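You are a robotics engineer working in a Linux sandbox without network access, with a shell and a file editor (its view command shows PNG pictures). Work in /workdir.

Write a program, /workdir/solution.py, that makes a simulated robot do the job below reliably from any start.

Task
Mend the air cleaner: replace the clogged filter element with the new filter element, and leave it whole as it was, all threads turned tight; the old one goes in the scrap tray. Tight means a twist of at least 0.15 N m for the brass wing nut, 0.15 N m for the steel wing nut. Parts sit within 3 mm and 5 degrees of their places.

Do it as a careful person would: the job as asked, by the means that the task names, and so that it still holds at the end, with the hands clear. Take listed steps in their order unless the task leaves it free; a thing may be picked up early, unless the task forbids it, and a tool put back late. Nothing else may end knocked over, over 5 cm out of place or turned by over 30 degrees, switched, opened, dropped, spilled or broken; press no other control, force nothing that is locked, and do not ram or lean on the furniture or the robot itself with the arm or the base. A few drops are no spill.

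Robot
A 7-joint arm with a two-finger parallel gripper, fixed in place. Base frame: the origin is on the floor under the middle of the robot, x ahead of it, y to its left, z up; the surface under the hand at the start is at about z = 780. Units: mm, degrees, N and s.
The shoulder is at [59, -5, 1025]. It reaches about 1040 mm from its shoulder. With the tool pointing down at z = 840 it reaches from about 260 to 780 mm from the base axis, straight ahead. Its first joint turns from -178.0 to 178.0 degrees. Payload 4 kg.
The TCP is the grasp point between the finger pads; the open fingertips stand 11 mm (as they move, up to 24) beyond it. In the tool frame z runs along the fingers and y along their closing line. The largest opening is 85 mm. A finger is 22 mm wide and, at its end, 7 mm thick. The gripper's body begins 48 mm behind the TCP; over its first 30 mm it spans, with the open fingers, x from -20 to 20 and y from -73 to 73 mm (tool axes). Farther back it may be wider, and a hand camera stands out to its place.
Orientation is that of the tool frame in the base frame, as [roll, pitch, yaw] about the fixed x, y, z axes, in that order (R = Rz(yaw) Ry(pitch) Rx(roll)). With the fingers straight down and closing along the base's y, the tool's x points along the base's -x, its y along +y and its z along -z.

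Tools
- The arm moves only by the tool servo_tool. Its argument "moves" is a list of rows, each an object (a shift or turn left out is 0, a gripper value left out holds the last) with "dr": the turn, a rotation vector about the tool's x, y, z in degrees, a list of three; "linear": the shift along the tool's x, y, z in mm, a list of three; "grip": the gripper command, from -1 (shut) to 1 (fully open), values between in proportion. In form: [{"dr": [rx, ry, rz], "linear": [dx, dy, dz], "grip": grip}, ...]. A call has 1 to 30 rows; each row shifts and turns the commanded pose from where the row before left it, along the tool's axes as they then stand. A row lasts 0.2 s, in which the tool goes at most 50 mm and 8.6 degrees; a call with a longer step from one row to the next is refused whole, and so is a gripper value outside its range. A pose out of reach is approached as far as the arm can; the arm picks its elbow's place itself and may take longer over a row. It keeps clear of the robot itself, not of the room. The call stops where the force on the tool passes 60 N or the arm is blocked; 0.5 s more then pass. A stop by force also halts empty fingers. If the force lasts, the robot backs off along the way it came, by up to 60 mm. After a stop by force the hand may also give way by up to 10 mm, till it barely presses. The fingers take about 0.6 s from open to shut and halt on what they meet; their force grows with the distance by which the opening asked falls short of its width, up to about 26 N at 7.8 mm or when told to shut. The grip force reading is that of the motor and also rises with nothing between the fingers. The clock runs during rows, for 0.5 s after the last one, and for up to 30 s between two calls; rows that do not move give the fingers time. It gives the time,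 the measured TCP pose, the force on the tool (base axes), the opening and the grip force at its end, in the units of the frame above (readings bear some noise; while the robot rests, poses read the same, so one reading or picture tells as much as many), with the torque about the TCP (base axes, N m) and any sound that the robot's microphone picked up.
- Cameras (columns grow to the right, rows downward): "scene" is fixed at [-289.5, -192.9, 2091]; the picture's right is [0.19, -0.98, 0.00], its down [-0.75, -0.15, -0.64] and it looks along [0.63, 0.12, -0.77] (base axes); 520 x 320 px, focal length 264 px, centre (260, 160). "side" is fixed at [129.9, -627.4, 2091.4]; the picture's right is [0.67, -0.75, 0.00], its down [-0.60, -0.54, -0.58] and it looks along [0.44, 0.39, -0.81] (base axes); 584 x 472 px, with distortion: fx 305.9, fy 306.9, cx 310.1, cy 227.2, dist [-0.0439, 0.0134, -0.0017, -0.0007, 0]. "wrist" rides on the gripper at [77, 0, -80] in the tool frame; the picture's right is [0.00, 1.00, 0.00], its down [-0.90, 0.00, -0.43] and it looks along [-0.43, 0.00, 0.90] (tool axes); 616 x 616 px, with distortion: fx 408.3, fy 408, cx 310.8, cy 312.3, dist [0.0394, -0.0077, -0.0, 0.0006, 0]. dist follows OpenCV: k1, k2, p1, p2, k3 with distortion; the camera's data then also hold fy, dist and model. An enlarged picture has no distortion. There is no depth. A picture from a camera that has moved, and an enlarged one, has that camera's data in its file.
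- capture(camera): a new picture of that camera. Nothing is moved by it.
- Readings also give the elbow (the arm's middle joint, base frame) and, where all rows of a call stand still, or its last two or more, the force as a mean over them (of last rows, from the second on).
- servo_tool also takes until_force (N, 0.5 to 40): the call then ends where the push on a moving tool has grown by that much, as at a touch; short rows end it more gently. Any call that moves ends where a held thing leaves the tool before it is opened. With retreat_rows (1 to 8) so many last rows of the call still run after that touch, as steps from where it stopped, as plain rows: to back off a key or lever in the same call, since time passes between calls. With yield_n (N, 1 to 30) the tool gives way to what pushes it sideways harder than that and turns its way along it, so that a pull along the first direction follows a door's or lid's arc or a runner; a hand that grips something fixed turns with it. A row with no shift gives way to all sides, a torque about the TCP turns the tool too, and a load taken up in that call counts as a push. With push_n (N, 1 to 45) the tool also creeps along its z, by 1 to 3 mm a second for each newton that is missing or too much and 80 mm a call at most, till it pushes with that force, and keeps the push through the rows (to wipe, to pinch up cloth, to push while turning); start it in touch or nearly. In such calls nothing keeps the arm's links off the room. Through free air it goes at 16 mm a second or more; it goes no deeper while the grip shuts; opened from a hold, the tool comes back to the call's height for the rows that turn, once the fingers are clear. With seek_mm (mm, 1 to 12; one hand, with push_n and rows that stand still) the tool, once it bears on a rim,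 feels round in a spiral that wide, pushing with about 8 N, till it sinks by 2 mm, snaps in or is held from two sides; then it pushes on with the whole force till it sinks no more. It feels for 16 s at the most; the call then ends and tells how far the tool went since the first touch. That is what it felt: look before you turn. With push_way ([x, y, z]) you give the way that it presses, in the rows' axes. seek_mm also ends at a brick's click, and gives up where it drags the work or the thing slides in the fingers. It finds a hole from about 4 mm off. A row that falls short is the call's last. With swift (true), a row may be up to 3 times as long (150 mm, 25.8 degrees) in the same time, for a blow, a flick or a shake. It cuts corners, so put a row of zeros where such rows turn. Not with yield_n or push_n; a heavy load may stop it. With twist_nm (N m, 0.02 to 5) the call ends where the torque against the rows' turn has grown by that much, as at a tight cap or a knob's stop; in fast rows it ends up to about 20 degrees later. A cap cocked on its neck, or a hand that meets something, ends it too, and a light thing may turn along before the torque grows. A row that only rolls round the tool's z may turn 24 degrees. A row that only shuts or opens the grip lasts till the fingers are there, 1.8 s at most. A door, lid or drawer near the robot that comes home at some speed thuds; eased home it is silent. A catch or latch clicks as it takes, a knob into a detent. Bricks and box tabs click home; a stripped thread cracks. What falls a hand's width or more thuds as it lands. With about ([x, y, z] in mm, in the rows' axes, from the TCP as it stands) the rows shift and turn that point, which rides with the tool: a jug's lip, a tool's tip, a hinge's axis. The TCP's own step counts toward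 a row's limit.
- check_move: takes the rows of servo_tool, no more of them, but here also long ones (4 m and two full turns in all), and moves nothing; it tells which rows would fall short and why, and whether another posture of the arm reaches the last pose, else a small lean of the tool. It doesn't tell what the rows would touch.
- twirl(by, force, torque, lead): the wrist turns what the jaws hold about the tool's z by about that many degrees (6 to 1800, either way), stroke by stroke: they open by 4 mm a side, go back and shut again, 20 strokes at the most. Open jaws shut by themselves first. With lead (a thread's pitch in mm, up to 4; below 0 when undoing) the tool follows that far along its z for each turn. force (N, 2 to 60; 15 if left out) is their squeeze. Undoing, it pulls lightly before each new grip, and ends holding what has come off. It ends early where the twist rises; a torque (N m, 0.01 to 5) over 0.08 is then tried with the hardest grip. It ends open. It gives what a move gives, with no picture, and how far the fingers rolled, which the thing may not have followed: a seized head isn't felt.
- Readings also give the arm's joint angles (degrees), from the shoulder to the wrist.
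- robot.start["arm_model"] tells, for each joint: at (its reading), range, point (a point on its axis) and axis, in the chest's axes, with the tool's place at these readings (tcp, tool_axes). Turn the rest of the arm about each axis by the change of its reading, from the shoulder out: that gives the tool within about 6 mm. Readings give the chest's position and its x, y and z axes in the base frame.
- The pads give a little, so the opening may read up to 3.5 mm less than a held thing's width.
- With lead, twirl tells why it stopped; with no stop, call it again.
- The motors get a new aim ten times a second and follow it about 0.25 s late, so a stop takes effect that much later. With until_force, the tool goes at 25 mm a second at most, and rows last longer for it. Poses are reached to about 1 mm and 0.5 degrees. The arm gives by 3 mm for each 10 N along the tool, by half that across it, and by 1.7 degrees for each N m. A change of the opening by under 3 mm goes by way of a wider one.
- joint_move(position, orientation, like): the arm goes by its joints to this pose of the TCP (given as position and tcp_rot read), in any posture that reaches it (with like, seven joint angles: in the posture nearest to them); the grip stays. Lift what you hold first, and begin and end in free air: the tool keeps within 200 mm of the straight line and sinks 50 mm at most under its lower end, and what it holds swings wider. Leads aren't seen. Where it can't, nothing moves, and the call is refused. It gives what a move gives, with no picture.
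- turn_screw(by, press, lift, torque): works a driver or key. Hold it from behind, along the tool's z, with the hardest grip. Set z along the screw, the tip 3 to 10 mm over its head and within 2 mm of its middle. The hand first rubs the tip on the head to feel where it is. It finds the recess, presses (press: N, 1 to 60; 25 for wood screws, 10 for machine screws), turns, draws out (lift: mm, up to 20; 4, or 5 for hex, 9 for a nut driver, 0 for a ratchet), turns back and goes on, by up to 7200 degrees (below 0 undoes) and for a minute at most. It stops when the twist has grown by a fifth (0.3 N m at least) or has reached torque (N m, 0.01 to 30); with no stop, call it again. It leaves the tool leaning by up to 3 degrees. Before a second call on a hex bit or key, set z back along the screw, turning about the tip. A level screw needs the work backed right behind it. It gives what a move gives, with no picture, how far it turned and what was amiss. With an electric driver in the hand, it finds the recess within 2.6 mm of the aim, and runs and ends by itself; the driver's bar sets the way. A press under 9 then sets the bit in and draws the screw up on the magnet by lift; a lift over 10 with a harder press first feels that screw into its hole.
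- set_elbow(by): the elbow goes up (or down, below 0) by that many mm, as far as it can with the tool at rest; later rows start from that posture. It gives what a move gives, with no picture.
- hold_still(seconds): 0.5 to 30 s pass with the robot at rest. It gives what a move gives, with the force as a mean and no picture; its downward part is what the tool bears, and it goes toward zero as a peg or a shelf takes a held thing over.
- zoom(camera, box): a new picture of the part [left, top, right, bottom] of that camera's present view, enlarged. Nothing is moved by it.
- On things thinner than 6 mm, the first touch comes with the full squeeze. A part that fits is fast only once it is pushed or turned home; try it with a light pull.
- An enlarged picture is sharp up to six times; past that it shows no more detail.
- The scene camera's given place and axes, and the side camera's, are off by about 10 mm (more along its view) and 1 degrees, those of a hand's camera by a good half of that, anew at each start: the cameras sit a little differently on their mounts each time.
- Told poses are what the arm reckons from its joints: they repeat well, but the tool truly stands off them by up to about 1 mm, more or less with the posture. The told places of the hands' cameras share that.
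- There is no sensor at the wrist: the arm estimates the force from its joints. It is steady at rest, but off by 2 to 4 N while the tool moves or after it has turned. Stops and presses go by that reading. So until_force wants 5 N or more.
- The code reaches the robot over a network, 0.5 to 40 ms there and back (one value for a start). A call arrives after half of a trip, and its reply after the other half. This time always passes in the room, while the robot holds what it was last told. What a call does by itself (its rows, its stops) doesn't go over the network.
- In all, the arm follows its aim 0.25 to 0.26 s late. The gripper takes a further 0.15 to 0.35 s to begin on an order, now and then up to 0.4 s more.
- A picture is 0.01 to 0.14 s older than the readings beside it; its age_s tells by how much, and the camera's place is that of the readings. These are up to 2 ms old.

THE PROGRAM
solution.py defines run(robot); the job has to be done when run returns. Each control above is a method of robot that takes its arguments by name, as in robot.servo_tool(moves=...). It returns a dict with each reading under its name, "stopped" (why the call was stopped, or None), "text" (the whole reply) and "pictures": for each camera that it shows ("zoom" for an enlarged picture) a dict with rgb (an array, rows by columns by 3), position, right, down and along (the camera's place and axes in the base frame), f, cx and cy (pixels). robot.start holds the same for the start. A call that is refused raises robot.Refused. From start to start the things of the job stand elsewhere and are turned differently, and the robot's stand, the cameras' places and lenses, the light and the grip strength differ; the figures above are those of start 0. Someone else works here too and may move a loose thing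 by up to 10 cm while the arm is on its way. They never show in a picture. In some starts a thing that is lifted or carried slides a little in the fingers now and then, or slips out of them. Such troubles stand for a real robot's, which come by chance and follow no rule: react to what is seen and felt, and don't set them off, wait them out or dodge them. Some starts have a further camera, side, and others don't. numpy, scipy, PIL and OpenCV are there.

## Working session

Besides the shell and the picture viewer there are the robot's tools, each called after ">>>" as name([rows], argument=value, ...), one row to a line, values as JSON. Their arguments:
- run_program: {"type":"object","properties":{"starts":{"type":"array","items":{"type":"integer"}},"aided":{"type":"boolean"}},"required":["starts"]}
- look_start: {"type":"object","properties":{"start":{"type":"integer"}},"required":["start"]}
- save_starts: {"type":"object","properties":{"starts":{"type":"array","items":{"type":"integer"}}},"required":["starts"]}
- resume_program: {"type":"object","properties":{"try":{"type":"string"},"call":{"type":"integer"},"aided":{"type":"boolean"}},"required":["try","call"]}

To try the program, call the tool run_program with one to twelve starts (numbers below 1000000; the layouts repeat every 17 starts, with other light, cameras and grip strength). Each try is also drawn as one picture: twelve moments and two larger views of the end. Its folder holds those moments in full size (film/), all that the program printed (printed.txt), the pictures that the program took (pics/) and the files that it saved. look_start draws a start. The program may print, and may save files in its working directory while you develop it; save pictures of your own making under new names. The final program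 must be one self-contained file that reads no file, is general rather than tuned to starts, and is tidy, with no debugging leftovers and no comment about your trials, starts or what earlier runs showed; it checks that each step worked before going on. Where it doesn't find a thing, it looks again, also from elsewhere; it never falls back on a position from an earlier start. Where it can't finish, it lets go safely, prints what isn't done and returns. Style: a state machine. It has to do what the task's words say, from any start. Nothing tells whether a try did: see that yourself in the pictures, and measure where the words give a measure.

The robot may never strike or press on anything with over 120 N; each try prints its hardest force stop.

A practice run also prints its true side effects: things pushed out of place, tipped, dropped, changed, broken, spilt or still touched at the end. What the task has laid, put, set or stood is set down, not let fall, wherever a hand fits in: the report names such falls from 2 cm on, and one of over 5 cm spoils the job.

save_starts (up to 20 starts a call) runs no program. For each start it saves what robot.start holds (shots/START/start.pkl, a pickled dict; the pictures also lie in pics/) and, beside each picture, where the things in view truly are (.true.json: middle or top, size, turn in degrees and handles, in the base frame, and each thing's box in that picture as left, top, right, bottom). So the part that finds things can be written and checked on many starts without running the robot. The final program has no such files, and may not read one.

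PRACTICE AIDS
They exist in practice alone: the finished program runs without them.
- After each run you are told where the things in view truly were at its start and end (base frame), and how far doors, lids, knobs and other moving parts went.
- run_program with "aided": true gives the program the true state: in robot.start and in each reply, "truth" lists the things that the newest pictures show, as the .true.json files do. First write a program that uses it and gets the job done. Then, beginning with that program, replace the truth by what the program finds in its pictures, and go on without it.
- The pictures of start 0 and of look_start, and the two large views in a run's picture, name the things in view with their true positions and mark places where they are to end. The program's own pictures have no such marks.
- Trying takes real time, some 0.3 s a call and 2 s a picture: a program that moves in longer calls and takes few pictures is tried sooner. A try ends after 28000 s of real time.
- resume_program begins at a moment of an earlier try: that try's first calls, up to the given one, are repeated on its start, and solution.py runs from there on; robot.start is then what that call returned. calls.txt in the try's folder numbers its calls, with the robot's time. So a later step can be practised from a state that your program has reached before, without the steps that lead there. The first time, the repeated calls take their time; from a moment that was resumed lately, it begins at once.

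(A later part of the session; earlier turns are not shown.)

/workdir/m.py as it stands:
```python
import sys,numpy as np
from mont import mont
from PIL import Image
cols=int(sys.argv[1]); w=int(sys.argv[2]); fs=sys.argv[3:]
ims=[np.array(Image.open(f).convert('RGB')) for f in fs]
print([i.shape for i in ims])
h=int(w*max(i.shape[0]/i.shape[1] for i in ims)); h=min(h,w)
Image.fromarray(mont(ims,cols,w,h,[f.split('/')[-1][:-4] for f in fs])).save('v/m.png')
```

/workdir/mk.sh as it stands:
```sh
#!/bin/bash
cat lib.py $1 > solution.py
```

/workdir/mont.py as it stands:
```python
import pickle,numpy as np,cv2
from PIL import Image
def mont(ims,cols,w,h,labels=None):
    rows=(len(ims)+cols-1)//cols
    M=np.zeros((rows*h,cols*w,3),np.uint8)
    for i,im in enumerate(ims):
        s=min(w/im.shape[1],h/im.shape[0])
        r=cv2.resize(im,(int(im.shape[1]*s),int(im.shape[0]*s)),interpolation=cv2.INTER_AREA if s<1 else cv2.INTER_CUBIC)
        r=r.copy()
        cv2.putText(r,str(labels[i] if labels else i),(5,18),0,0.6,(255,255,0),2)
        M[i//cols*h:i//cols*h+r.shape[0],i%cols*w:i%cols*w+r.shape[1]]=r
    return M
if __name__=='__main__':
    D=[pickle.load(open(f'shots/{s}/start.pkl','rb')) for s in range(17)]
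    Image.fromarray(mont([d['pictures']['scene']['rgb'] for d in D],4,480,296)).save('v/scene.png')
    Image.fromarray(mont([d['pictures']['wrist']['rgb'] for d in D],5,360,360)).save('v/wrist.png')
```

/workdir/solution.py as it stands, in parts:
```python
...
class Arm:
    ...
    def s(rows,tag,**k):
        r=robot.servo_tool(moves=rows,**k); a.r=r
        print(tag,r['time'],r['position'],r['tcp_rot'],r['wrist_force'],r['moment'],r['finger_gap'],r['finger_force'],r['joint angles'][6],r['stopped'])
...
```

>>> run_program(starts=[0], aided=true)

```text
start 0: the program ran to its end; ended at 42 s after 47 calls; force stops 0; side effects: none; picture: runs/004_start0/film.png
truly, at the start (base frame, mm): new filter element middle [504.0, -196.0, 807.0], turned -98.0 degrees; red cover middle [354.0, -353.0, 885.0], turned -135.0 degrees; steel wing nut middle [354.0, -353.0, 942.0], turned -135.0 degrees; air scrap top [212.0, -481.0, 784.0], turned -135.0 degrees; pot of mint middle [585.0, 14.0, 871.0], turned -129.0 degrees; air cleaner housing middle [354.0, -353.0, 861.0], turned -135.0 degrees
truly, at the end (base frame, mm): new filter element middle [504.0, -196.0, 807.0], turned -98.0 degrees; red cover middle [354.0, -353.0, 885.0], turned -135.0 degrees; steel wing nut middle [354.0, -353.0, 942.0], turned -135.0 degrees; air scrap top [212.0, -481.0, 784.0], turned -135.0 degrees; air cleaner housing middle [354.0, -353.0, 861.0], turned -135.0 degrees; scrap tray middle [212.0, -481.0, 795.0], turned -135.0 degrees; clay plant pot middle [615.0, -474.0, 850.0], turned -135.0 degrees; clay plant pot middle [453.0, -636.0, 850.0], turned -135.0 degrees
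, -2.2] [-0.05, 0.05, -0.16] 85.1 0.0 -165.1 None
z-40 23.8 [354.1, -353.2, 1080.0] [179.8, 0.3, 135.2] [-2.3, 0.1, -0.6] [0.26, -0.2, -0.14] 85.1 0.0 -166.3 None
z-40 24.5 [353.7, -353.0, 1119.7] [179.8, 0.3, 135.3] [-2.2, 1.5, -0.6] [-0.01, -0.24, -0.13] 85.1 0.0 -166.5 None
z40 25.2 [354.2, -353.2, 1079.7] [179.8, 0.1, 135.2] [-4.6, -0.1, -0.1] [0.23, -0.44, 0.03] 85.1 0.0 -166.1 None
z40 26.0 [353.9, -352.8, 1039.8] [179.8, 0.1, 135.3] [-2.2, 0.7, -0.6] [0.01, -0.17, 0.01] 85.1 0.1 -165.3 None
z40 26.7 [354.3, -353.2, 999.3] [179.8, 0.1, 135.2] [-2.2, 0.0, 1.8] [0.15, -0.15, 0.07] 85.1 0.0 -164.3 None
r-45 27.9 [353.9, -352.7, 999.5] [179.9, -0.2, -179.6] [0.2, -0.4, -1.3] [0.02, 0.09, 0.15] 85.1 0.1 -133.5 None
r-45 29.1 [353.5, -352.7, 1000.0] [180.0, 0.2, -134.8] [1.8, -1.7, 2.4] [0.2, 0.17, 0.39] 85.1 0.1 -104.1 None
r-45 30.3 [353.9, -352.4, 999.9] [-180.0, 0.2, -89.8] [4.3, -3.6, 2.2] [0.42, 0.36, 0.29] 85.1 0.0 -66.4 None
r-45 31.6 [354.4, -352.9, 999.7] [-180.0, 0.0, -44.7] [3.7, -6.9, 1.6] [0.68, 0.28, 0.54] 85.1 0.1 -29.5 None
r45 32.7 [354.1, -352.2, 1000.2] [-180.0, -0.1, -90.3] [4.3, -5.0, 1.4] [0.46, 0.5, 0.36] 85.1 0.1 -55.9 None
r45 33.9 [354.0, -352.6, 999.7] [180.0, 0.2, -135.1] [1.4, -4.1, 1.7] [0.45, 0.13, 0.26] 85.1 0.1 -85.7 None
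r45 35.1 [354.8, -352.8, 999.5] [180.0, 0.1, 179.9] [0.9, -3.2, 1.6] [0.57, 0.23, 0.04] 85.1 0.2 -117.4 None
r45 36.4 [354.8, -353.0, 999.3] [180.0, 0.2, 134.8] [-2.4, 1.3, -1.4] [-0.05, -0.09, -0.01] 85.1 0.1 -144.7 None
g0.5 37.5 [354.4, -353.1, 999.6] [180.0, 0.2, 134.9] [-2.9, 1.1, 0.0] [0.03, -0.21, -0.09] 64.1 0.0 -144.7 None
g0 38.7 [354.5, -353.1, 999.6] [180.0, 0.2, 134.9] [-2.1, 1.2, 0.1] [0.03, -0.19, -0.09] 42.0 0.0 -144.7 None
g-0.5 39.8 [354.5, -353.1, 999.6] [180.0, 0.2, 134.9] [-2.3, 2.2, 1.0] [-0.12, -0.23, -0.06] 21.3 0.1 -144.7 None
g-1 40.9 [354.5, -353.1, 999.6] [180.0, 0.2, 134.9] [-2.3, 1.1, 0.8] [0.03, -0.24, -0.08] 0.0 19.7 -144.7 None
g1 42.5 [354.5, -353.1, 999.6] [180.0, 0.2, 134.9] [-2.7, 0.9, -0.3] [0.05, -0.3, -0.13] 85.1 0.0 -144.7 None
time: 42.5
position: [354.5, -353.1, 999.6]
tcp_rot: [180.0, 0.2, 134.9]
wrist_force: [-2.7, 0.9, -0.3]
mean force: [-2.7, 1.1, 0.58]
moment: [0.05, -0.3, -0.13]
finger_gap: 85.1
finger_force: 0.0
joint angles: [-9.4, 34.2, 68.5, 88.3, -32.2, 79.4, -144.7]
elbow: [296.9, -49.1, 1369.0]
joints allow a turn about the tool's z of: [60.0, -360.0]
chest position: [0.1, -0.1, 1024.8]
chest axes: [[1.0, 0.0, 0.0], [0.0, 1.0, 0.0], [0.0, 0.0, 1.0]]
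```

```bash
cd /workdir; cat runs/004_start0/printed.txt
```

```text
servo_tool {} 8 
    time: 2.3 | position: [353.6, -353.0, 999.2] | tcp_rot: [179.8, 0.1, 135.1] | wrist_force: [-1.0, 0.4, -0.4] | moment: [0.14, 0.15, -0.06] | finger_gap: 85.1 | finger_force: 0.0 | joint angles: [-33.3, 23.5, 25.5, 87.3, -10.7, 71.5, -164.6] | elbow: [199.1, -99.1, 1409.9] | joints allow a turn about the tool's z of: [60.0, -360.0] | chest position: [0.1, -0.1, 1024.8] | chest axes: [[1.0, -0.0001, 0.0], [0.0001, 1.0, 0.0], [0.0, 0.0, 1.0]]
still 3.0 [353.6, -353.0, 999.1] [179.8, 0.2, 135.2] [-1.2, 1.4, -0.3] [-0.06, 0.04, -0.11] 85.1 0.2 -164.5 None
still 3.8 [353.6, -353.0, 999.2] [179.8, 0.2, 135.2] [-1.9, 1.1, 0.0] [0.02, -0.12, -0.11] 85.1 0.0 -164.5 None
still 4.5 [353.6, -353.0, 999.2] [179.8, 0.2, 135.2] [-0.9, 0.7, 0.1] [0.1, 0.02, -0.09] 85.1 0.0 -164.5 None
x.3 5.3 [353.6, -353.0, 999.2] [179.8, 0.2, 135.2] [-1.1, 0.6, 0.0] [0.08, 0.06, -0.08] 85.1 0.0 -164.5 None
x.3 6.0 [353.6, -353.0, 999.2] [179.8, 0.2, 135.2] [-2.3, 0.2, 0.3] [0.13, -0.1, -0.09] 85.1 0.1 -164.5 None
x.3 6.8 [353.5, -352.1, 999.2] [179.8, 0.2, 135.2] [-2.1, 0.6, 0.0] [0.12, -0.11, -0.03] 85.1 0.0 -164.6 None
x.3 7.5 [353.6, -352.2, 999.2] [179.8, 0.2, 135.2] [-2.8, 0.5, -0.4] [0.11, -0.19, -0.02] 85.1 0.1 -164.6 None
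x.3 8.2 [353.5, -352.2, 999.2] [179.8, 0.2, 135.2] [-3.0, 0.3, -0.8] [0.09, -0.23, 0.02] 85.1 0.1 -164.6 None
x.3 9.0 [352.4, -351.4, 999.5] [179.8, 0.2, 135.2] [-3.1, -0.5, -1.5] [0.21, -0.15, -0.08] 85.1 0.0 -164.5 None
x-.3 9.7 [352.8, -352.1, 999.4] [179.8, 0.2, 135.2] [-2.8, 0.2, -0.8] [0.01, -0.2, -0.13] 85.1 0.0 -164.5 None
x-.3 10.4 [353.5, -352.0, 999.6] [179.8, 0.2, 135.2] [-1.3, 0.0, -1.8] [0.04, -0.03, -0.06] 85.1 0.1 -164.6 None
x-.3 11.2 [353.7, -351.8, 999.2] [179.8, 0.2, 135.2] [-1.3, 0.9, 0.2] [-0.07, 0.0, 0.07] 85.1 0.1 -164.6 None
x-.3 11.9 [353.7, -351.9, 999.3] [179.8, 0.2, 135.2] [-2.0, 0.1, -0.1] [0.04, -0.11, 0.07] 85.1 0.0 -164.6 None
x-.3 12.7 [353.9, -353.0, 999.3] [179.8, 0.2, 135.2] [-3.7, -0.7, -0.9] [0.17, -0.3, 0.1] 85.1 0.1 -164.5 None
x-.3 13.4 [353.9, -352.9, 999.3] [179.8, 0.2, 135.2] [-3.1, -0.6, -0.9] [0.14, -0.2, 0.13] 85.1 0.1 -164.5 None
y1 14.2 [355.0, -352.9, 999.2] [179.8, 0.2, 135.2] [-2.9, 1.8, -0.7] [-0.18, -0.2, 0.08] 85.1 0.0 -164.6 None
y1 14.9 [355.8, -351.6, 999.4] [179.8, 0.2, 135.2] [-2.3, 2.5, -0.9] [-0.15, -0.19, -0.02] 85.1 0.2 -164.8 None
y1 15.6 [356.5, -350.4, 999.2] [179.8, 0.2, 135.2] [-2.9, -2.8, -0.5] [0.59, -0.22, -0.11] 85.1 0.1 -165.0 None
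y-1 16.4 [355.6, -351.5, 999.4] [179.8, 0.2, 135.2] [-3.3, 2.8, -1.2] [-0.21, -0.12, -0.05] 85.1 0.0 -164.8 None
y-1 17.1 [354.5, -351.9, 999.5] [179.8, 0.2, 135.2] [-2.8, 1.3, -2.4] [0.02, -0.17, -0.06] 85.1 0.2 -164.6 None
y-1 17.9 [354.1, -353.0, 999.4] [179.8, 0.1, 135.2] [-2.3, 2.0, -1.7] [-0.15, -0.1, 0.04] 85.1 0.1 -164.5 None
z5 18.6 [353.8, -353.0, 994.7] [179.8, 0.2, 135.2] [-2.3, 0.2, -1.0] [0.07, -0.12, 0.06] 85.1 0.1 -164.3 None
z5 19.3 [354.0, -353.7, 989.7] [179.8, 0.2, 135.2] [-3.2, 1.2, 0.4] [0.1, -0.25, 0.05] 85.1 0.0 -164.1 None
z5 20.1 [353.5, -352.3, 984.2] [179.8, 0.1, 135.2] [-2.2, 1.9, 0.6] [-0.13, -0.11, 0.04] 85.1 0.0 -164.0 None
z-5 20.8 [354.2, -352.9, 989.8] [179.8, 0.2, 135.2] [-3.7, -0.2, -1.3] [0.08, -0.36, -0.05] 85.1 0.1 -164.2 None
z-5 21.6 [354.2, -352.5, 994.4] [179.8, 0.2, 135.2] [-3.2, 3.1, -1.5] [-0.26, -0.29, -0.14] 85.1 0.1 -164.3 None
z-5 22.3 [354.0, -352.4, 999.4] [179.8, 0.2, 135.2] [-4.5, 1.4, -1.7] [-0.12, -0.38, -0.15] 85.1 0.0 -164.4 None
z-40 23.0 [353.7, -353.1, 1039.8] [179.9, 0.3, 135.3] [-1.1, 1.5, -2.2] [-0.05, 0.05, -0.16] 85.1 0.0 -165.1 None
z-40 23.8 [354.1, -353.2, 1080.0] [179.8, 0.3, 135.2] [-2.3, 0.1, -0.6] [0.26, -0.2, -0.14] 85.1 0.0 -166.3 None
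z-40 24.5 [353.7, -353.0, 1119.7] [179.8, 0.3, 135.3] [-2.2, 1.5, -0.6] [-0.01, -0.24, -0.13] 85.1 0.0 -166.5 None
z40 25.2 [354.2, -353.2, 1079.7] [179.8, 0.1, 135.2] [-4.6, -0.1, -0.1] [0.23, -0.44, 0.03] 85.1 0.0 -166.1 None
z40 26.0 [353.9, -352.8, 1039.8] [179.8, 0.1, 135.3] [-2.2, 0.7, -0.6] [0.01, -0.17, 0.01] 85.1 0.1 -165.3 None
z40 26.7 [354.3, -353.2, 999.3] [179.8, 0.1, 135.2] [-2.2, 0.0, 1.8] [0.15, -0.15, 0.07] 85.1 0.0 -164.3 None
r-45 27.9 [353.9, -352.7, 999.5] [179.9, -0.2, -179.6] [0.2, -0.4, -1.3] [0.02, 0.09, 0.15] 85.1 0.1 -133.5 None
r-45 29.1 [353.5, -352.7, 1000.0] [180.0, 0.2, -134.8] [1.8, -1.7, 2.4] [0.2, 0.17, 0.39] 85.1 0.1 -104.1 None
r-45 30.3 [353.9, -352.4, 999.9] [-180.0, 0.2, -89.8] [4.3, -3.6, 2.2] [0.42, 0.36, 0.29] 85.1 0.0 -66.4 None
r-45 31.6 [354.4, -352.9, 999.7] [-180.0, 0.0, -44.7] [3.7, -6.9, 1.6] [0.68, 0.28, 0.54] 85.1 0.1 -29.5 None
r45 32.7 [354.1, -352.2, 1000.2] [-180.0, -0.1, -90.3] [4.3, -5.0, 1.4] [0.46, 0.5, 0.36] 85.1 0.1 -55.9 None
r45 33.9 [354.0, -352.6, 999.7] [180.0, 0.2, -135.1] [1.4, -4.1, 1.7] [0.45, 0.13, 0.26] 85.1 0.1 -85.7 None
r45 35.1 [354.8, -352.8, 999.5] [180.0, 0.1, 179.9] [0.9, -3.2, 1.6] [0.57, 0.23, 0.04] 85.1 0.2 -117.4 None
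r45 36.4 [354.8, -353.0, 999.3] [180.0, 0.2, 134.8] [-2.4, 1.3, -1.4] [-0.05, -0.09, -0.01] 85.1 0.1 -144.7 None
g0.5 37.5 [354.4, -353.1, 999.6] [180.0, 0.2, 134.9] [-2.9, 1.1, 0.0] [0.03, -0.21, -0.09] 64.1 0.0 -144.7 None
g0 38.7 [354.5, -353.1, 999.6] [180.0, 0.2, 134.9] [-2.1, 1.2, 0.1] [0.03, -0.19, -0.09] 42.0 0.0 -144.7 None
g-0.5 39.8 [354.5, -353.1, 999.6] [180.0, 0.2, 134.9] [-2.3, 2.2, 1.0] [-0.12, -0.23, -0.06] 21.3 0.1 -144.7 None
g-1 40.9 [354.5, -353.1, 999.6] [180.0, 0.2, 134.9] [-2.3, 1.1, 0.8] [0.03, -0.24, -0.08] 0.0 19.7 -144.7 None
g1 42.5 [354.5, -353.1, 999.6] [180.0, 0.2, 134.9] [-2.7, 0.9, -0.3] [0.05, -0.3, -0.13] 85.1 0.0 -144.7 None
time: 42.5
position: [354.5, -353.1, 999.6]
tcp_rot: [180.0, 0.2, 134.9]
wrist_force: [-2.7, 0.9, -0.3]
mean force: [-2.7, 1.1, 0.58]
moment: [0.05, -0.3, -0.13]
finger_gap: 85.1
finger_force: 0.0
joint angles: [-9.4, 34.2, 68.5, 88.3, -32.2, 79.4, -144.7]
elbow: [296.9, -49.1, 1369.0]
joints allow a turn about the tool's z of: [60.0, -360.0]
chest position: [0.1, -0.1, 1024.8]
chest axes: [[1.0, 0.0, 0.0], [0.0, 1.0, 0.0], [0.0, 0.0, 1.0]]
```

```bash
cd /workdir; cat > lib.py <<'E'
import numpy as np, cv2, pickle
from scipy.spatial.transform import Rotation as Rot
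from PIL import Image

def rot_of(r): return Rot.from_euler('xyz', r['tcp_rot'], degrees=True).as_matrix()
def down(yaw, tilt=0.0):
    return Rot.from_euler('z', yaw, degrees=True).as_matrix() @ np.diag([1., -1, -1]) @ Rot.from_euler('y', tilt, degrees=True).as_matrix()
def project(pic, P):
    P=np.atleast_2d(P)-pic['position']
    x=P@pic['right']; y=P@pic['down']; z=P@pic['along']
    x=x/z;y=y/z
    d=pic.get('dist')
    if d is not None:
        k1,k2,p1,p2,k3=d; r2=x*x+y*y; k=1+k1*r2+k2*r2**2+k3*r2**3
        x,y=x*k+2*p1*x*y+p2*(r2+2*x*x), y*k+p1*(r2+2*y*y)+2*p2*x*y
    return np.stack([pic['cx']+pic['f']*x, pic['cy']+pic.get('fy',pic['f'])*y],-1)
SKIP=('elbow','chest','joints allow','time')
class Arm:
    def __init__(s, robot):
        s.robot=robot; s.r=robot.start; s.sync()
    def sync(s): s.cp,s.cR=s.p,s.R
    @property
    def p(s): return np.array(s.r['position'],float)
    @property
    def R(s): return rot_of(s.r)
    def call(s,name,**k):
        s.r=r=getattr(s.robot,name)(**k)
        print(name,{a:b for a,b in k.items() if a!='moves'},len(k.get('moves',[])),' | '.join(l for l in r['text'].split('\n') if not l.startswith(SKIP)).replace('position','p').replace('wrist_force','F').replace('finger_',''))
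        if name!='servo_tool' or r['stopped']: s.sync()
        return r
    def rows(s,p,R,step=40,turn=8,grip=None):
        p0,R0=s.cp,s.cR
        rv=Rot.from_matrix(R0.T@R).as_rotvec(degrees=True)
        n=int(max(1,np.ceil(np.linalg.norm(p-p0)/step),np.ceil(np.linalg.norm(rv)/turn)))
        rows=[];Rc=R0
        for i in range(n):
            row={'linear':(Rc.T@(p-p0)/n).tolist(),'dr':(rv/n).tolist()}
            if grip is not None: row['grip']=grip
            rows.append(row)
            Rc=Rc@Rot.from_rotvec(rv/n,degrees=True).as_matrix()
        s.cp,s.cR=p,R
        return rows
    def go(s,p,R=None,step=40,turn=8,grip=None,**k):
        R=s.cR if R is None else R
        rows=s.rows(np.array(p,float),R,step,turn,grip)
        for i in range(0,len(rows),30):
            s.call('servo_tool',moves=rows[i:i+30],**k)
            if s.r['stopped']: break
        return s.r
    def dz(s,d,**k): return s.go(s.cp+[0,0,d],**k)
    def gap(s,g): return s.call('servo_tool',moves=[{'grip':max(-1,min(1,g/42.5-1))}])
    def truth(s,*names):
        r=s.robot.capture(camera='side')
        for t in r.get('truth',[]):
            if not names or any(n in t['name'] for n in names): print('   T',t)
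    def snap(s,name,cam='wrist',box=None):
        r=s.robot.capture(camera=cam) if box is None else s.robot.zoom(camera=cam,box=[int(b) for b in box])
        pic=r['pictures'][cam if box is None else 'zoom']
        Image.fromarray(pic['rgb']).save(name+'.png'); pickle.dump(r,open(name+'.pkl','wb'))
        s.last=r
        return pic
    def zoomat(s,name,P,half,cam='wrist'):
        if cam=='wrist':
            pic=dict(position=s.p+s.R@[77,0,-80],right=s.R@[0,1,0],down=s.R@[-.9023,0,-.431],along=s.R@[-.431,0,.9023],f=408.3,cx=310.8,cy=312.3)
        else: pic=s.robot.capture(camera=cam)['pictures'][cam]
        u,v=project(pic,np.array(P,float))[0]
        return s.snap(name,cam,[u-half,v-half,u+half,v+half])
    def tr(s,*names):
        for t in s.last.get('truth',[]):
            if not names or any(n in t['name'] for n in names): print('   T',t)
E
cat > e1.py <<'E'
def run(robot):
    a=Arm(robot)
    C=np.array([353.6,-353.3,0])
    a.go(C+[0,0,1020],down(225))
    a.gap(40)
    a.go(C+[0,0,958])
    a.zoomat('a',C+[0,0,942],100); a.tr('nut')
    a.gap(0)
    a.zoomat('b',C+[0,0,942],100); a.tr('nut')
    for i in range(4):
        a.call('twirl',by=-720,lead=-1.0,force=20)
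        a.zoomat('c%d'%i,C+[0,0,942],100); a.tr('nut')
        if a.r['finger_force']>5: break
E
./mk.sh e1.py
```

```text
(no output)
```

>>> run_program(starts=[0], aided=true)

```text
start 0: the program ran to its end; ended at 196 s after 12 calls; force stops 0; side effects: air nut outer is still touched; picture: runs/005_start0/film.png
truly, at the start (base frame, mm): new filter element middle [504.0, -196.0, 807.0], turned -98.0 degrees; red cover middle [354.0, -353.0, 885.0], turned -135.0 degrees; steel wing nut middle [354.0, -353.0, 942.0], turned -135.0 degrees; air scrap top [212.0, -481.0, 784.0], turned -135.0 degrees; pot of mint middle [585.0, 14.0, 871.0], turned -129.0 degrees; air cleaner housing middle [354.0, -353.0, 861.0], turned -135.0 degrees
truly, at the end (base frame, mm): new filter element middle [504.0, -196.0, 807.0], turned -98.0 degrees; red cover middle [354.0, -353.0, 885.0], turned -135.0 degrees; steel wing nut middle [354.0, -353.0, 942.0], turned -16.0 degrees; air scrap top [212.0, -481.0, 784.0], turned -135.0 degrees; air cleaner housing middle [354.0, -353.0, 861.0], turned -135.0 degrees; scrap tray middle [212.0, -481.0, 795.0], turned -135.0 degrees; clay plant pot middle [615.0, -474.0, 850.0], turned -135.0 degrees; clay plant pot middle [453.0, -636.0, 850.0], turned -135.0 degrees; pot of mint middle [729.0, -131.0, 870.0], turned -159.0 degrees; pot of mint middle [585.0, 14.0, 871.0], turned -129.0 degrees
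force: 0.0 | joint angles: [-39.2, 22.4, 16.9, 83.9, -6.7, 75.2, -78.2]
servo_tool {} 1 p: [353.0, -353.3, 1020.3] | tcp_rot: [179.9, -0.1, -134.8] | F: [2.0, -2.9, 1.3] | mean force: [2.65, -2.86, 1.29] | moment: [0.34, 0.1, 0.15] | gap: 40.3 | force: 0.0 | joint angles: [-38.9, 22.0, 16.9, 84.3, -6.4, 74.7, -78.4]
servo_tool {} 2 p: [353.3, -353.1, 958.0] | tcp_rot: [179.9, -0.1, -134.8] | F: [0.8, -4.1, 0.3] | moment: [0.59, 0.14, 0.28] | gap: 40.3 | force: 0.1 | joint angles: [-39.0, 25.2, 16.7, 91.7, -7.7, 64.4, -77.3]
   T {'name': 'steel wing nut', 'centre': [354.0, -353.0, 942.0], 'size': [40.0, 18.0, 20.0], 'yaw': -135.0, 'tilt': 0, 'foot_top_z': [932.0, 952.0]}
servo_tool {} 1 p: [354.2, -353.7, 958.4] | tcp_rot: [-179.9, -0.1, -134.8] | F: [3.8, -6.6, 0.7] | mean force: [2.77, -5.1, 0.5] | moment: [0.63, 0.28, 0.31] | gap: 17.9 | force: 26.0 | joint angles: [-38.9, 25.1, 16.7, 91.7, -7.7, 64.2, -77.3]
   T {'name': 'steel wing nut', 'centre': [354.0, -353.0, 942.0], 'size': [40.0, 18.0, 20.0], 'yaw': -135.0, 'tilt': 0, 'foot_top_z': [932.0, 952.0]}
twirl {'by': -720, 'lead': -1.0, 'force': 20} 0 p: [354.1, -353.8, 960.6] | tcp_rot: [-179.7, 0.1, 44.8] | F: [6.5, -6.4, 1.7] | mean force: [6.78, -6.85, 1.49] | moment: [0.68, 0.78, 0.27] | gap: 28.0 | force: 0.0 | joint angles: [-75.9, 30.6, -39.9, 89.6, 20.8, 67.7, 76.7] | fingers rolled: -720.0 | strokes: 5
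   T {'name': 'steel wing nut', 'centre': [354.0, -353.0, 943.0], 'size': [40.0, 18.0, 20.0], 'yaw': 75.0, 'tilt': 0, 'foot_top_z': [933.0, 953.0]}
twirl {'by': -720, 'lead': -1.0, 'force': 20} 0 p: [354.3, -354.0, 962.8] | tcp_rot: [-179.2, -0.1, 44.2] | F: [6.4, -5.4, 2.7] | mean force: [5.68, -6.22, 2.75] | moment: [0.52, 0.68, 0.4] | gap: 28.0 | force: 0.0 | joint angles: [-75.5, 30.8, -39.4, 88.7, 20.2, 68.6, 76.5] | fingers rolled: -720.0 | strokes: 6
   T {'name': 'steel wing nut', 'centre': [354.0, -353.0, 943.0], 'size': [40.0, 18.0, 20.0], 'yaw': 74.0, 'tilt': 0, 'foot_top_z': [933.0, 953.0]}
twirl {'by': -720, 'lead': -1.0, 'force': 20} 0 p: [354.4, -354.0, 967.7] | tcp_rot: [-179.0, 0.1, -15.8] | F: [7.3, -8.5, 1.4] | mean force: [8.66, -8.48, 2.51] | moment: [0.95, 0.63, 0.59] | gap: 3.9 | force: 22.4 | joint angles: [-68.3, 27.5, -26.3, 88.6, 11.9, 67.4, 24.1] | fingers rolled: -480.0 | strokes: 4 | stopped: the grip shut on nothing
   T {'name': 'steel wing nut', 'centre': [354.0, -353.0, 942.0], 'size': [40.0, 18.0, 20.0], 'yaw': -16.0, 'tilt': 0, 'foot_top_z': [932.0, 952.0]}
```

```bash
cd /workdir; R=runs/005_start0; cat $R/printed.txt; python3 m.py 3 500 $R/{a,b,c?}.png
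```

```text
servo_tool {} 8 p: [353.3, -353.8, 1020.2] | tcp_rot: [179.6, 0.2, -134.8] | F: [1.9, -4.5, 1.4] | moment: [0.47, 0.25, 0.21] | gap: 85.1 | force: 0.0 | joint angles: [-39.2, 22.4, 16.9, 83.9, -6.7, 75.2, -78.2]
servo_tool {} 1 p: [353.0, -353.3, 1020.3] | tcp_rot: [179.9, -0.1, -134.8] | F: [2.0, -2.9, 1.3] | mean force: [2.65, -2.86, 1.29] | moment: [0.34, 0.1, 0.15] | gap: 40.3 | force: 0.0 | joint angles: [-38.9, 22.0, 16.9, 84.3, -6.4, 74.7, -78.4]
servo_tool {} 2 p: [353.3, -353.1, 958.0] | tcp_rot: [179.9, -0.1, -134.8] | F: [0.8, -4.1, 0.3] | moment: [0.59, 0.14, 0.28] | gap: 40.3 | force: 0.1 | joint angles: [-39.0, 25.2, 16.7, 91.7, -7.7, 64.4, -77.3]
   T {'name': 'steel wing nut', 'centre': [354.0, -353.0, 942.0], 'size': [40.0, 18.0, 20.0], 'yaw': -135.0, 'tilt': 0, 'foot_top_z': [932.0, 952.0]}
servo_tool {} 1 p: [354.2, -353.7, 958.4] | tcp_rot: [-179.9, -0.1, -134.8] | F: [3.8, -6.6, 0.7] | mean force: [2.77, -5.1, 0.5] | moment: [0.63, 0.28, 0.31] | gap: 17.9 | force: 26.0 | joint angles: [-38.9, 25.1, 16.7, 91.7, -7.7, 64.2, -77.3]
   T {'name': 'steel wing nut', 'centre': [354.0, -353.0, 942.0], 'size': [40.0, 18.0, 20.0], 'yaw': -135.0, 'tilt': 0, 'foot_top_z': [932.0, 952.0]}
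twirl {'by': -720, 'lead': -1.0, 'force': 20} 0 p: [354.1, -353.8, 960.6] | tcp_rot: [-179.7, 0.1, 44.8] | F: [6.5, -6.4, 1.7] | mean force: [6.78, -6.85, 1.49] | moment: [0.68, 0.78, 0.27] | gap: 28.0 | force: 0.0 | joint angles: [-75.9, 30.6, -39.9, 89.6, 20.8, 67.7, 76.7] | fingers rolled: -720.0 | strokes: 5
   T {'name': 'steel wing nut', 'centre': [354.0, -353.0, 943.0], 'size': [40.0, 18.0, 20.0], 'yaw': 75.0, 'tilt': 0, 'foot_top_z': [933.0, 953.0]}
twirl {'by': -720, 'lead': -1.0, 'force': 20} 0 p: [354.3, -354.0, 962.8] | tcp_rot: [-179.2, -0.1, 44.2] | F: [6.4, -5.4, 2.7] | mean force: [5.68, -6.22, 2.75] | moment: [0.52, 0.68, 0.4] | gap: 28.0 | force: 0.0 | joint angles: [-75.5, 30.8, -39.4, 88.7, 20.2, 68.6, 76.5] | fingers rolled: -720.0 | strokes: 6
   T {'name': 'steel wing nut', 'centre': [354.0, -353.0, 943.0], 'size': [40.0, 18.0, 20.0], 'yaw': 74.0, 'tilt': 0, 'foot_top_z': [933.0, 953.0]}
twirl {'by': -720, 'lead': -1.0, 'force': 20} 0 p: [354.4, -354.0, 967.7] | tcp_rot: [-179.0, 0.1, -15.8] | F: [7.3, -8.5, 1.4] | mean force: [8.66, -8.48, 2.51] | moment: [0.95, 0.63, 0.59] | gap: 3.9 | force: 22.4 | joint angles: [-68.3, 27.5, -26.3, 88.6, 11.9, 67.4, 24.1] | fingers rolled: -480.0 | strokes: 4 | stopped: the grip shut on nothing
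   T {'name': 'steel wing nut', 'centre': [354.0, -353.0, 942.0], 'size': [40.0, 18.0, 20.0], 'yaw': -16.0, 'tilt': 0, 'foot_top_z': [932.0, 952.0]}
[(616, 616, 3), (616, 616, 3), (616, 616, 3), (616, 616, 3), (616, 616, 3)]
```

View /workdir/v/m.png

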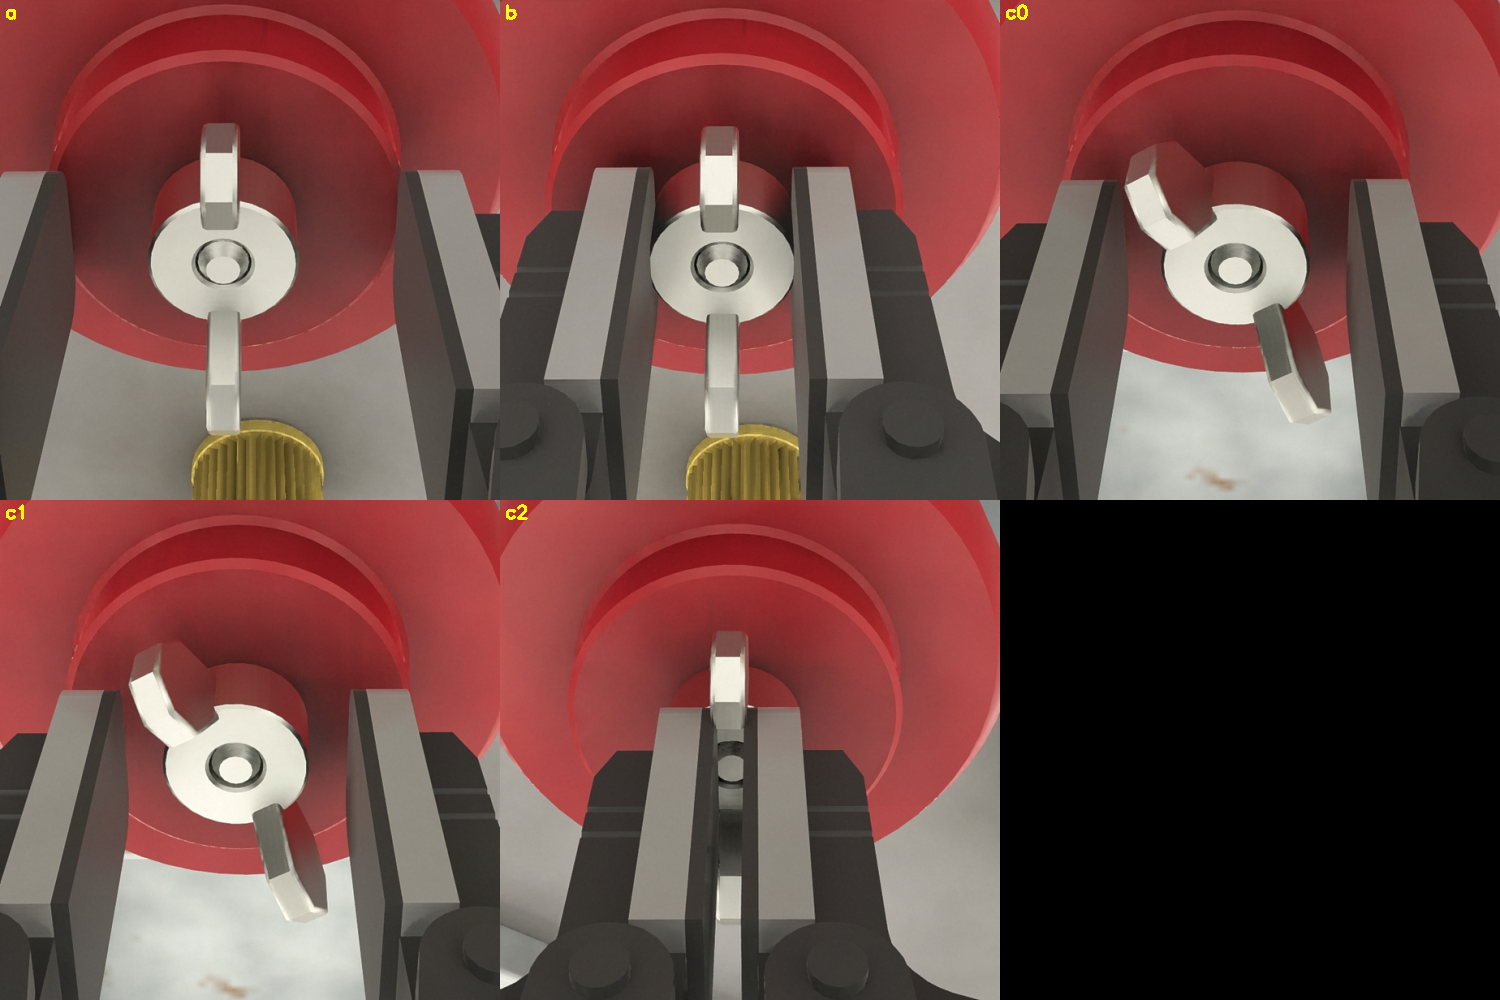

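```bash
cd /workdir; cat >> lib.py <<'E'
    def roll(s,deg,**k):
        n=int(np.ceil(abs(deg)/22.6))
        rows=[{'dr':[0,0,-deg/n]}]*n
        s.cR=s.cR@Rot.from_euler('z',-deg,degrees=True).as_matrix()
        return s.call('servo_tool',moves=rows,**k)
E
cat > e1.py <<'E'
def run(robot):
    a=Arm(robot)
    C=np.array([354,-353.5,0])
    a.go(C+[0,0,1020],down(225))
    a.gap(52)
    a.go(C+[0,0,957])
    z=957
    for i in range(24):
        a.gap(0)
        a.dz(1)
        a.roll(180)
        a.dz(2.5)
        zz=a.p[2]
        a.zoomat('c%02d'%i,C+[0,0,z-15],100); a.tr('nut')
        t=[t for t in a.last['truth'] if 'steel' in t['name']][0]
        if t['centre'][2]-942>z-957+2.6: break
        z=t['centre'][2]+15
        a.go(C+[0,0,z])
        a.gap(52)
        a.roll(-180)
    a.dz(20)
    a.zoomat('d',a.p+[0,0,-15],100); a.tr('nut')
E
./mk.sh e1.py
```

```text
(no output)
```

>>> run_program(starts=[0], aided=true)

```text
start 0: the program ran to its end; ended at 158 s after 106 calls; force stops 0; side effects: air nut outer is still touched; picture: runs/006_start0/film.png
truly, at the start (base frame, mm): new filter element middle [504.0, -196.0, 807.0], turned -98.0 degrees; red cover middle [354.0, -353.0, 885.0], turned -135.0 degrees; steel wing nut middle [354.0, -353.0, 942.0], turned -135.0 degrees; air scrap top [212.0, -481.0, 784.0], turned -135.0 degrees; pot of mint middle [585.0, 14.0, 871.0], turned -129.0 degrees; air cleaner housing middle [354.0, -353.0, 861.0], turned -135.0 degrees
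truly, at the end (base frame, mm): new filter element middle [504.0, -196.0, 807.0], turned -98.0 degrees; white retaining plate middle [353.0, -353.0, 897.0], turned -135.0 degrees; red cover middle [353.0, -353.0, 885.0], turned -135.0 degrees; brass wing nut middle [354.0, -353.0, 913.0], turned -135.0 degrees; steel wing nut middle [353.0, -353.0, 971.0], turned 29.0 degrees; air scrap top [212.0, -481.0, 784.0], turned -135.0 degrees; air cleaner housing middle [354.0, -353.0, 861.0], turned -135.0 degrees; scrap tray middle [212.0, -481.0, 795.0], turned -135.0 degrees; clay plant pot middle [615.0, -474.0, 850.0], turned -135.0 degrees; clay plant pot middle [453.0, -636.0, 850.0], turned -135.0 degrees; pot of mint middle [729.0, -131.0, 870.0], turned -159.0 degrees
 45.2] | F: [8.1, -3.0, -4.0] | moment: [0.63, 0.53, 0.5] | gap: 17.6 | force: 25.4 | joint angles: [-91.5, 53.5, -86.4, 88.9, 53.3, 87.8, 49.6]
   T {'name': 'steel wing nut', 'centre': [354.0, -353.0, 948.0], 'size': [40.0, 18.0, 20.0], 'yaw': -151.0, 'tilt': 0, 'foot_top_z': [938.0, 958.0]}
servo_tool {} 1 p: [353.3, -353.7, 963.5] | tcp_rot: [-179.9, 0.0, 45.2] | F: [7.8, -1.9, -0.2] | moment: [0.59, 0.58, 0.53] | gap: 17.6 | force: 26.0 | joint angles: [-91.5, 53.5, -86.4, 88.9, 53.3, 87.8, 49.7]
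servo_tool {} 1 p: [353.6, -354.0, 962.9] | tcp_rot: [-179.9, -0.1, 45.0] | F: [4.6, -6.3, 1.4] | mean force: [5.58, -5.7, 1.25] | moment: [0.75, 0.32, 0.41] | gap: 51.5 | force: 0.1 | joint angles: [-91.5, 53.3, -86.1, 89.0, 53.1, 87.5, 49.6]
servo_tool {} 8 p: [354.5, -353.6, 963.3] | tcp_rot: [-179.7, 0.2, -135.0] | F: [1.9, -4.7, 0.4] | moment: [0.53, 0.25, 0.3] | gap: 51.5 | force: 0.0 | joint angles: [-17.0, 30.7, 52.2, 92.2, -25.7, 69.6, -60.7]
servo_tool {} 1 p: [354.6, -353.8, 963.2] | tcp_rot: [-179.8, 0.1, -135.0] | F: [1.9, -3.4, 0.2] | mean force: [1.93, -3.67, 0.62] | moment: [0.25, 0.2, 0.31] | gap: 17.1 | force: 25.7 | joint angles: [-17.1, 30.7, 52.0, 92.2, -25.6, 69.6, -60.7]
servo_tool {} 1 p: [354.6, -353.8, 963.2] | tcp_rot: [-179.8, 0.1, -135.1] | F: [2.9, -5.1, -2.6] | moment: [0.53, 0.25, 0.32] | gap: 17.1 | force: 25.9 | joint angles: [-17.1, 30.7, 52.0, 92.2, -25.6, 69.6, -60.8]
servo_tool {} 8 p: [353.7, -353.3, 964.4] | tcp_rot: [179.9, 0.1, 45.0] | F: [4.6, -8.1, 1.2] | moment: [0.55, 0.55, 0.41] | gap: 17.1 | force: 25.5 | joint angles: [-91.5, 53.1, -86.3, 89.2, 53.2, 87.5, 49.4]
servo_tool {} 1 p: [354.0, -353.1, 966.2] | tcp_rot: [179.9, 0.2, 45.0] | F: [5.3, -9.1, 3.1] | moment: [0.45, 0.7, 0.48] | gap: 17.1 | force: 26.2 | joint angles: [-91.4, 53.0, -86.3, 88.9, 53.1, 87.7, 49.5]
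   T {'name': 'steel wing nut', 'centre': [354.0, -353.0, 951.0], 'size': [40.0, 18.0, 20.0], 'yaw': 29.0, 'tilt': 0, 'foot_top_z': [941.0, 961.0]}
servo_tool {} 1 p: [353.2, -353.5, 986.5] | tcp_rot: [179.9, 0.1, 45.0] | F: [4.7, -7.4, 0.9] | moment: [0.92, 0.43, 0.37] | gap: 17.1 | force: 25.8 | joint angles: [-91.5, 51.4, -87.1, 86.6, 51.4, 89.8, 51.0]
   T {'name': 'brass wing nut', 'centre': [354.0, -353.0, 913.0], 'size': [34.0, 18.0, 20.0], 'yaw': -135.0, 'tilt': 0, 'foot_top_z': [903.0, 923.0]}
   T {'name': 'steel wing nut', 'centre': [353.0, -353.0, 971.0], 'size': [40.0, 18.0, 20.0], 'yaw': 29.0, 'tilt': 0, 'foot_top_z': [961.0, 981.0]}
```

```bash
cd /workdir; R=runs/006_start0; cat $R/printed.txt | sed 's/servo_tool {}//; s/tcp_rot//; s/joint angles//; s/.name.: .steel wing nut.//' | awk 'NR<18 || /T / {print; next} {a[NR]=$0} END{for(i=NR-16;i<=NR;i++) if(a[i]) print a[i]}'; python3 m.py 4 400 $(ls $R/c??.png | tail -3) $R/d.png
```

```text
 8 p: [353.5, -354.2, 1019.9] | : [180.0, 0.1, -135.2] | F: [2.0, -4.9, 0.8] | moment: [0.53, 0.28, 0.23] | gap: 85.1 | force: 0.0 | : [-39.0, 22.2, 16.9, 84.2, -6.6, 74.6, -78.7]
 1 p: [353.4, -354.0, 1019.8] | : [179.9, 0.0, -135.1] | F: [3.1, -3.2, 1.2] | mean force: [3.74, -2.92, 1.21] | moment: [0.39, 0.34, 0.13] | gap: 52.1 | force: 0.2 | : [-39.0, 22.2, 17.0, 84.2, -6.5, 74.6, -78.7]
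 2 p: [354.3, -353.9, 957.2] | : [179.9, 0.0, -135.1] | F: [3.6, -3.1, -0.5] | moment: [0.28, 0.38, 0.26] | gap: 52.4 | force: 0.0 | : [-39.0, 25.4, 16.7, 91.6, -7.8, 64.3, -77.5]
 1 p: [354.4, -353.9, 957.5] | : [-180.0, 0.0, -135.1] | F: [3.1, -3.4, 0.8] | mean force: [2.98, -3.78, 0.69] | moment: [0.32, 0.42, 0.26] | gap: 17.9 | force: 25.9 | : [-39.0, 25.3, 16.8, 91.6, -7.8, 64.3, -77.5]
 1 p: [354.4, -353.9, 957.5] | : [-180.0, -0.1, -135.1] | F: [2.2, -3.9, -1.5] | moment: [0.36, 0.26, 0.25] | gap: 17.9 | force: 25.9 | : [-38.9, 25.3, 16.8, 91.6, -7.8, 64.3, -77.5]
 8 p: [353.7, -353.8, 958.6] | : [179.8, -0.1, 45.1] | F: [6.0, -5.7, 0.9] | moment: [0.72, 0.62, 0.47] | gap: 17.9 | force: 26.1 | : [-91.7, 54.4, -87.2, 89.7, 54.4, 87.6, 48.7]
 1 p: [353.7, -353.8, 958.6] | : [179.9, -0.2, 44.9] | F: [6.4, -6.8, -3.9] | moment: [0.75, 0.57, 0.56] | gap: 17.9 | force: 25.7 | : [-91.7, 54.4, -87.0, 89.6, 54.2, 87.6, 48.6]
   T {, 'centre': [354.0, -353.0, 942.0], 'size': [40.0, 18.0, 20.0], 'yaw': 43.0, 'tilt': 0, 'foot_top_z': [932.0, 952.0]}
 1 p: [353.7, -353.8, 958.6] | : [-180.0, -0.2, 44.9] | F: [4.4, -7.8, 4.1] | moment: [0.88, 0.49, 0.64] | gap: 17.9 | force: 26.3 | : [-91.6, 54.3, -86.9, 89.6, 54.2, 87.6, 48.7]
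 1 p: [353.9, -353.6, 957.2] | : [-180.0, -0.2, 44.9] | F: [5.4, -7.1, 0.9] | mean force: [5.44, -7.58, 2.28] | moment: [0.7, 0.62, 0.68] | gap: 52.1 | force: 0.1 | : [-91.6, 54.4, -86.9, 89.7, 54.3, 87.5, 48.6]
 8 p: [354.4, -353.3, 957.8] | : [-179.9, 0.0, -135.1] | F: [1.3, -2.2, 0.2] | moment: [0.17, 0.28, 0.25] | gap: 52.1 | force: 0.0 | : [-17.5, 30.9, 51.2, 92.6, -25.4, 68.8, -61.0]
 1 p: [354.0, -353.8, 957.3] | : [-179.8, 0.0, -135.2] | F: [4.0, -5.9, -1.2] | mean force: [3.25, -4.4, 0.11] | moment: [0.53, 0.31, 0.19] | gap: 17.9 | force: 25.6 | : [-17.6, 30.8, 51.1, 92.8, -25.5, 68.5, -61.0]
 1 p: [354.0, -353.8, 957.3] | : [-179.8, 0.0, -135.2] | F: [2.3, -5.2, -3.5] | moment: [0.54, 0.26, 0.27] | gap: 17.9 | force: 25.8 | : [-17.6, 30.9, 51.1, 92.8, -25.5, 68.5, -61.0]
 8 p: [353.0, -354.4, 959.2] | : [-180.0, 0.2, 45.0] | F: [6.5, -2.9, -0.6] | moment: [0.66, 0.64, 0.24] | gap: 17.6 | force: 26.0 | : [-91.5, 54.3, -87.0, 89.5, 54.4, 87.9, 48.7]
 1 p: [353.0, -354.5, 959.2] | : [-179.9, 0.1, 45.1] | F: [7.3, -2.9, -3.4] | moment: [0.65, 0.66, 0.27] | gap: 17.6 | force: 25.6 | : [-91.5, 54.4, -87.0, 89.4, 54.3, 88.1, 48.9]
   T {, 'centre': [354.0, -353.0, 943.0], 'size': [40.0, 18.0, 20.0], 'yaw': -147.0, 'tilt': 0, 'foot_top_z': [933.0, 953.0]}
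 1 p: [353.0, -354.4, 959.2] | : [-179.9, 0.1, 44.8] | F: [5.0, -6.8, 0.9] | moment: [0.65, 0.5, 0.25] | gap: 17.6 | force: 26.0 | : [-91.4, 54.2, -86.7, 89.4, 54.2, 87.9, 48.6]
   T {, 'centre': [354.0, -353.0, 943.0], 'size': [40.0, 18.0, 20.0], 'yaw': 30.0, 'tilt': 0, 'foot_top_z': [933.0, 953.0]}
   T {, 'centre': [354.0, -353.0, 944.0], 'size': [40.0, 18.0, 20.0], 'yaw': -151.0, 'tilt': 0, 'foot_top_z': [934.0, 954.0]}
   T {, 'centre': [354.0, -353.0, 944.0], 'size': [40.0, 18.0, 20.0], 'yaw': 29.0, 'tilt': 0, 'foot_top_z': [934.0, 954.0]}
   T {, 'centre': [354.0, -353.0, 945.0], 'size': [40.0, 18.0, 20.0], 'yaw': -151.0, 'tilt': 0, 'foot_top_z': [935.0, 955.0]}
   T {, 'centre': [354.0, -353.0, 945.0], 'size': [40.0, 18.0, 20.0], 'yaw': 29.0, 'tilt': 0, 'foot_top_z': [935.0, 955.0]}
   T {, 'centre': [354.0, -353.0, 946.0], 'size': [40.0, 18.0, 20.0], 'yaw': -151.0, 'tilt': 0, 'foot_top_z': [936.0, 956.0]}
   T {, 'centre': [354.0, -353.0, 946.0], 'size': [40.0, 18.0, 20.0], 'yaw': 29.0, 'tilt': 0, 'foot_top_z': [936.0, 956.0]}
   T {, 'centre': [354.0, -353.0, 947.0], 'size': [40.0, 18.0, 20.0], 'yaw': -151.0, 'tilt': 0, 'foot_top_z': [937.0, 957.0]}
   T {, 'centre': [354.0, -353.0, 947.0], 'size': [40.0, 18.0, 20.0], 'yaw': 29.0, 'tilt': 0, 'foot_top_z': [937.0, 957.0]}
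   T {, 'centre': [354.0, -353.0, 948.0], 'size': [40.0, 18.0, 20.0], 'yaw': -151.0, 'tilt': 0, 'foot_top_z': [938.0, 958.0]}
   T {, 'centre': [354.0, -353.0, 951.0], 'size': [40.0, 18.0, 20.0], 'yaw': 29.0, 'tilt': 0, 'foot_top_z': [941.0, 961.0]}
   T {'name': 'brass wing nut', 'centre': [354.0, -353.0, 913.0], 'size': [34.0, 18.0, 20.0], 'yaw': -135.0, 'tilt': 0, 'foot_top_z': [903.0, 923.0]}
   T {, 'centre': [353.0, -353.0, 971.0], 'size': [40.0, 18.0, 20.0], 'yaw': 29.0, 'tilt': 0, 'foot_top_z': [961.0, 981.0]}
 8 p: [353.8, -353.7, 962.8] | : [-179.7, 0.2, -135.4] | F: [0.9, -3.2, -0.6] | moment: [0.25, 0.08, 0.18] | gap: 51.5 | force: 0.1 | : [-16.9, 30.8, 52.6, 92.3, -26.0, 69.6, -60.7]
 1 p: [354.3, -353.7, 962.4] | : [-179.8, 0.0, -134.9] | F: [3.4, -4.9, 0.8] | mean force: [2.55, -4.09, 0.82] | moment: [0.43, 0.19, 0.21] | gap: 17.1 | force: 26.1 | : [-16.9, 30.9, 52.4, 92.2, -25.8, 69.6, -60.5]
 1 p: [354.3, -353.7, 962.5] | : [-179.9, 0.0, -134.9] | F: [3.0, -4.0, -2.3] | moment: [0.29, 0.22, 0.19] | gap: 17.1 | force: 26.0 | : [-16.9, 30.9, 52.4, 92.1, -25.7, 69.7, -60.5]
 8 p: [353.3, -353.6, 963.5] | : [-180.0, 0.0, 45.1] | F: [8.0, -2.9, -0.3] | moment: [0.64, 0.5, 0.49] | gap: 17.6 | force: 25.6 | : [-91.6, 53.4, -86.5, 89.1, 53.4, 87.7, 49.5]
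 1 p: [353.4, -353.7, 963.5] | : [-179.9, 0.0, 45.2] | F: [8.1, -3.0, -4.0] | moment: [0.63, 0.53, 0.5] | gap: 17.6 | force: 25.4 | : [-91.5, 53.5, -86.4, 88.9, 53.3, 87.8, 49.6]
 1 p: [353.3, -353.7, 963.5] | : [-179.9, 0.0, 45.2] | F: [7.8, -1.9, -0.2] | moment: [0.59, 0.58, 0.53] | gap: 17.6 | force: 26.0 | : [-91.5, 53.5, -86.4, 88.9, 53.3, 87.8, 49.7]
 1 p: [353.6, -354.0, 962.9] | : [-179.9, -0.1, 45.0] | F: [4.6, -6.3, 1.4] | mean force: [5.58, -5.7, 1.25] | moment: [0.75, 0.32, 0.41] | gap: 51.5 | force: 0.1 | : [-91.5, 53.3, -86.1, 89.0, 53.1, 87.5, 49.6]
 8 p: [354.5, -353.6, 963.3] | : [-179.7, 0.2, -135.0] | F: [1.9, -4.7, 0.4] | moment: [0.53, 0.25, 0.3] | gap: 51.5 | force: 0.0 | : [-17.0, 30.7, 52.2, 92.2, -25.7, 69.6, -60.7]
 1 p: [354.6, -353.8, 963.2] | : [-179.8, 0.1, -135.0] | F: [1.9, -3.4, 0.2] | mean force: [1.93, -3.67, 0.62] | moment: [0.25, 0.2, 0.31] | gap: 17.1 | force: 25.7 | : [-17.1, 30.7, 52.0, 92.2, -25.6, 69.6, -60.7]
 1 p: [354.6, -353.8, 963.2] | : [-179.8, 0.1, -135.1] | F: [2.9, -5.1, -2.6] | moment: [0.53, 0.25, 0.32] | gap: 17.1 | force: 25.9 | : [-17.1, 30.7, 52.0, 92.2, -25.6, 69.6, -60.8]
 8 p: [353.7, -353.3, 964.4] | : [179.9, 0.1, 45.0] | F: [4.6, -8.1, 1.2] | moment: [0.55, 0.55, 0.41] | gap: 17.1 | force: 25.5 | : [-91.5, 53.1, -86.3, 89.2, 53.2, 87.5, 49.4]
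 1 p: [354.0, -353.1, 966.2] | : [179.9, 0.2, 45.0] | F: [5.3, -9.1, 3.1] | moment: [0.45, 0.7, 0.48] | gap: 17.1 | force: 26.2 | : [-91.4, 53.0, -86.3, 88.9, 53.1, 87.7, 49.5]
 1 p: [353.2, -353.5, 986.5] | : [179.9, 0.1, 45.0] | F: [4.7, -7.4, 0.9] | moment: [0.92, 0.43, 0.37] | gap: 17.1 | force: 25.8 | : [-91.5, 51.4, -87.1, 86.6, 51.4, 89.8, 51.0]
[(616, 616, 3), (616, 616, 3), (616, 616, 3), (616, 616, 3)]
```

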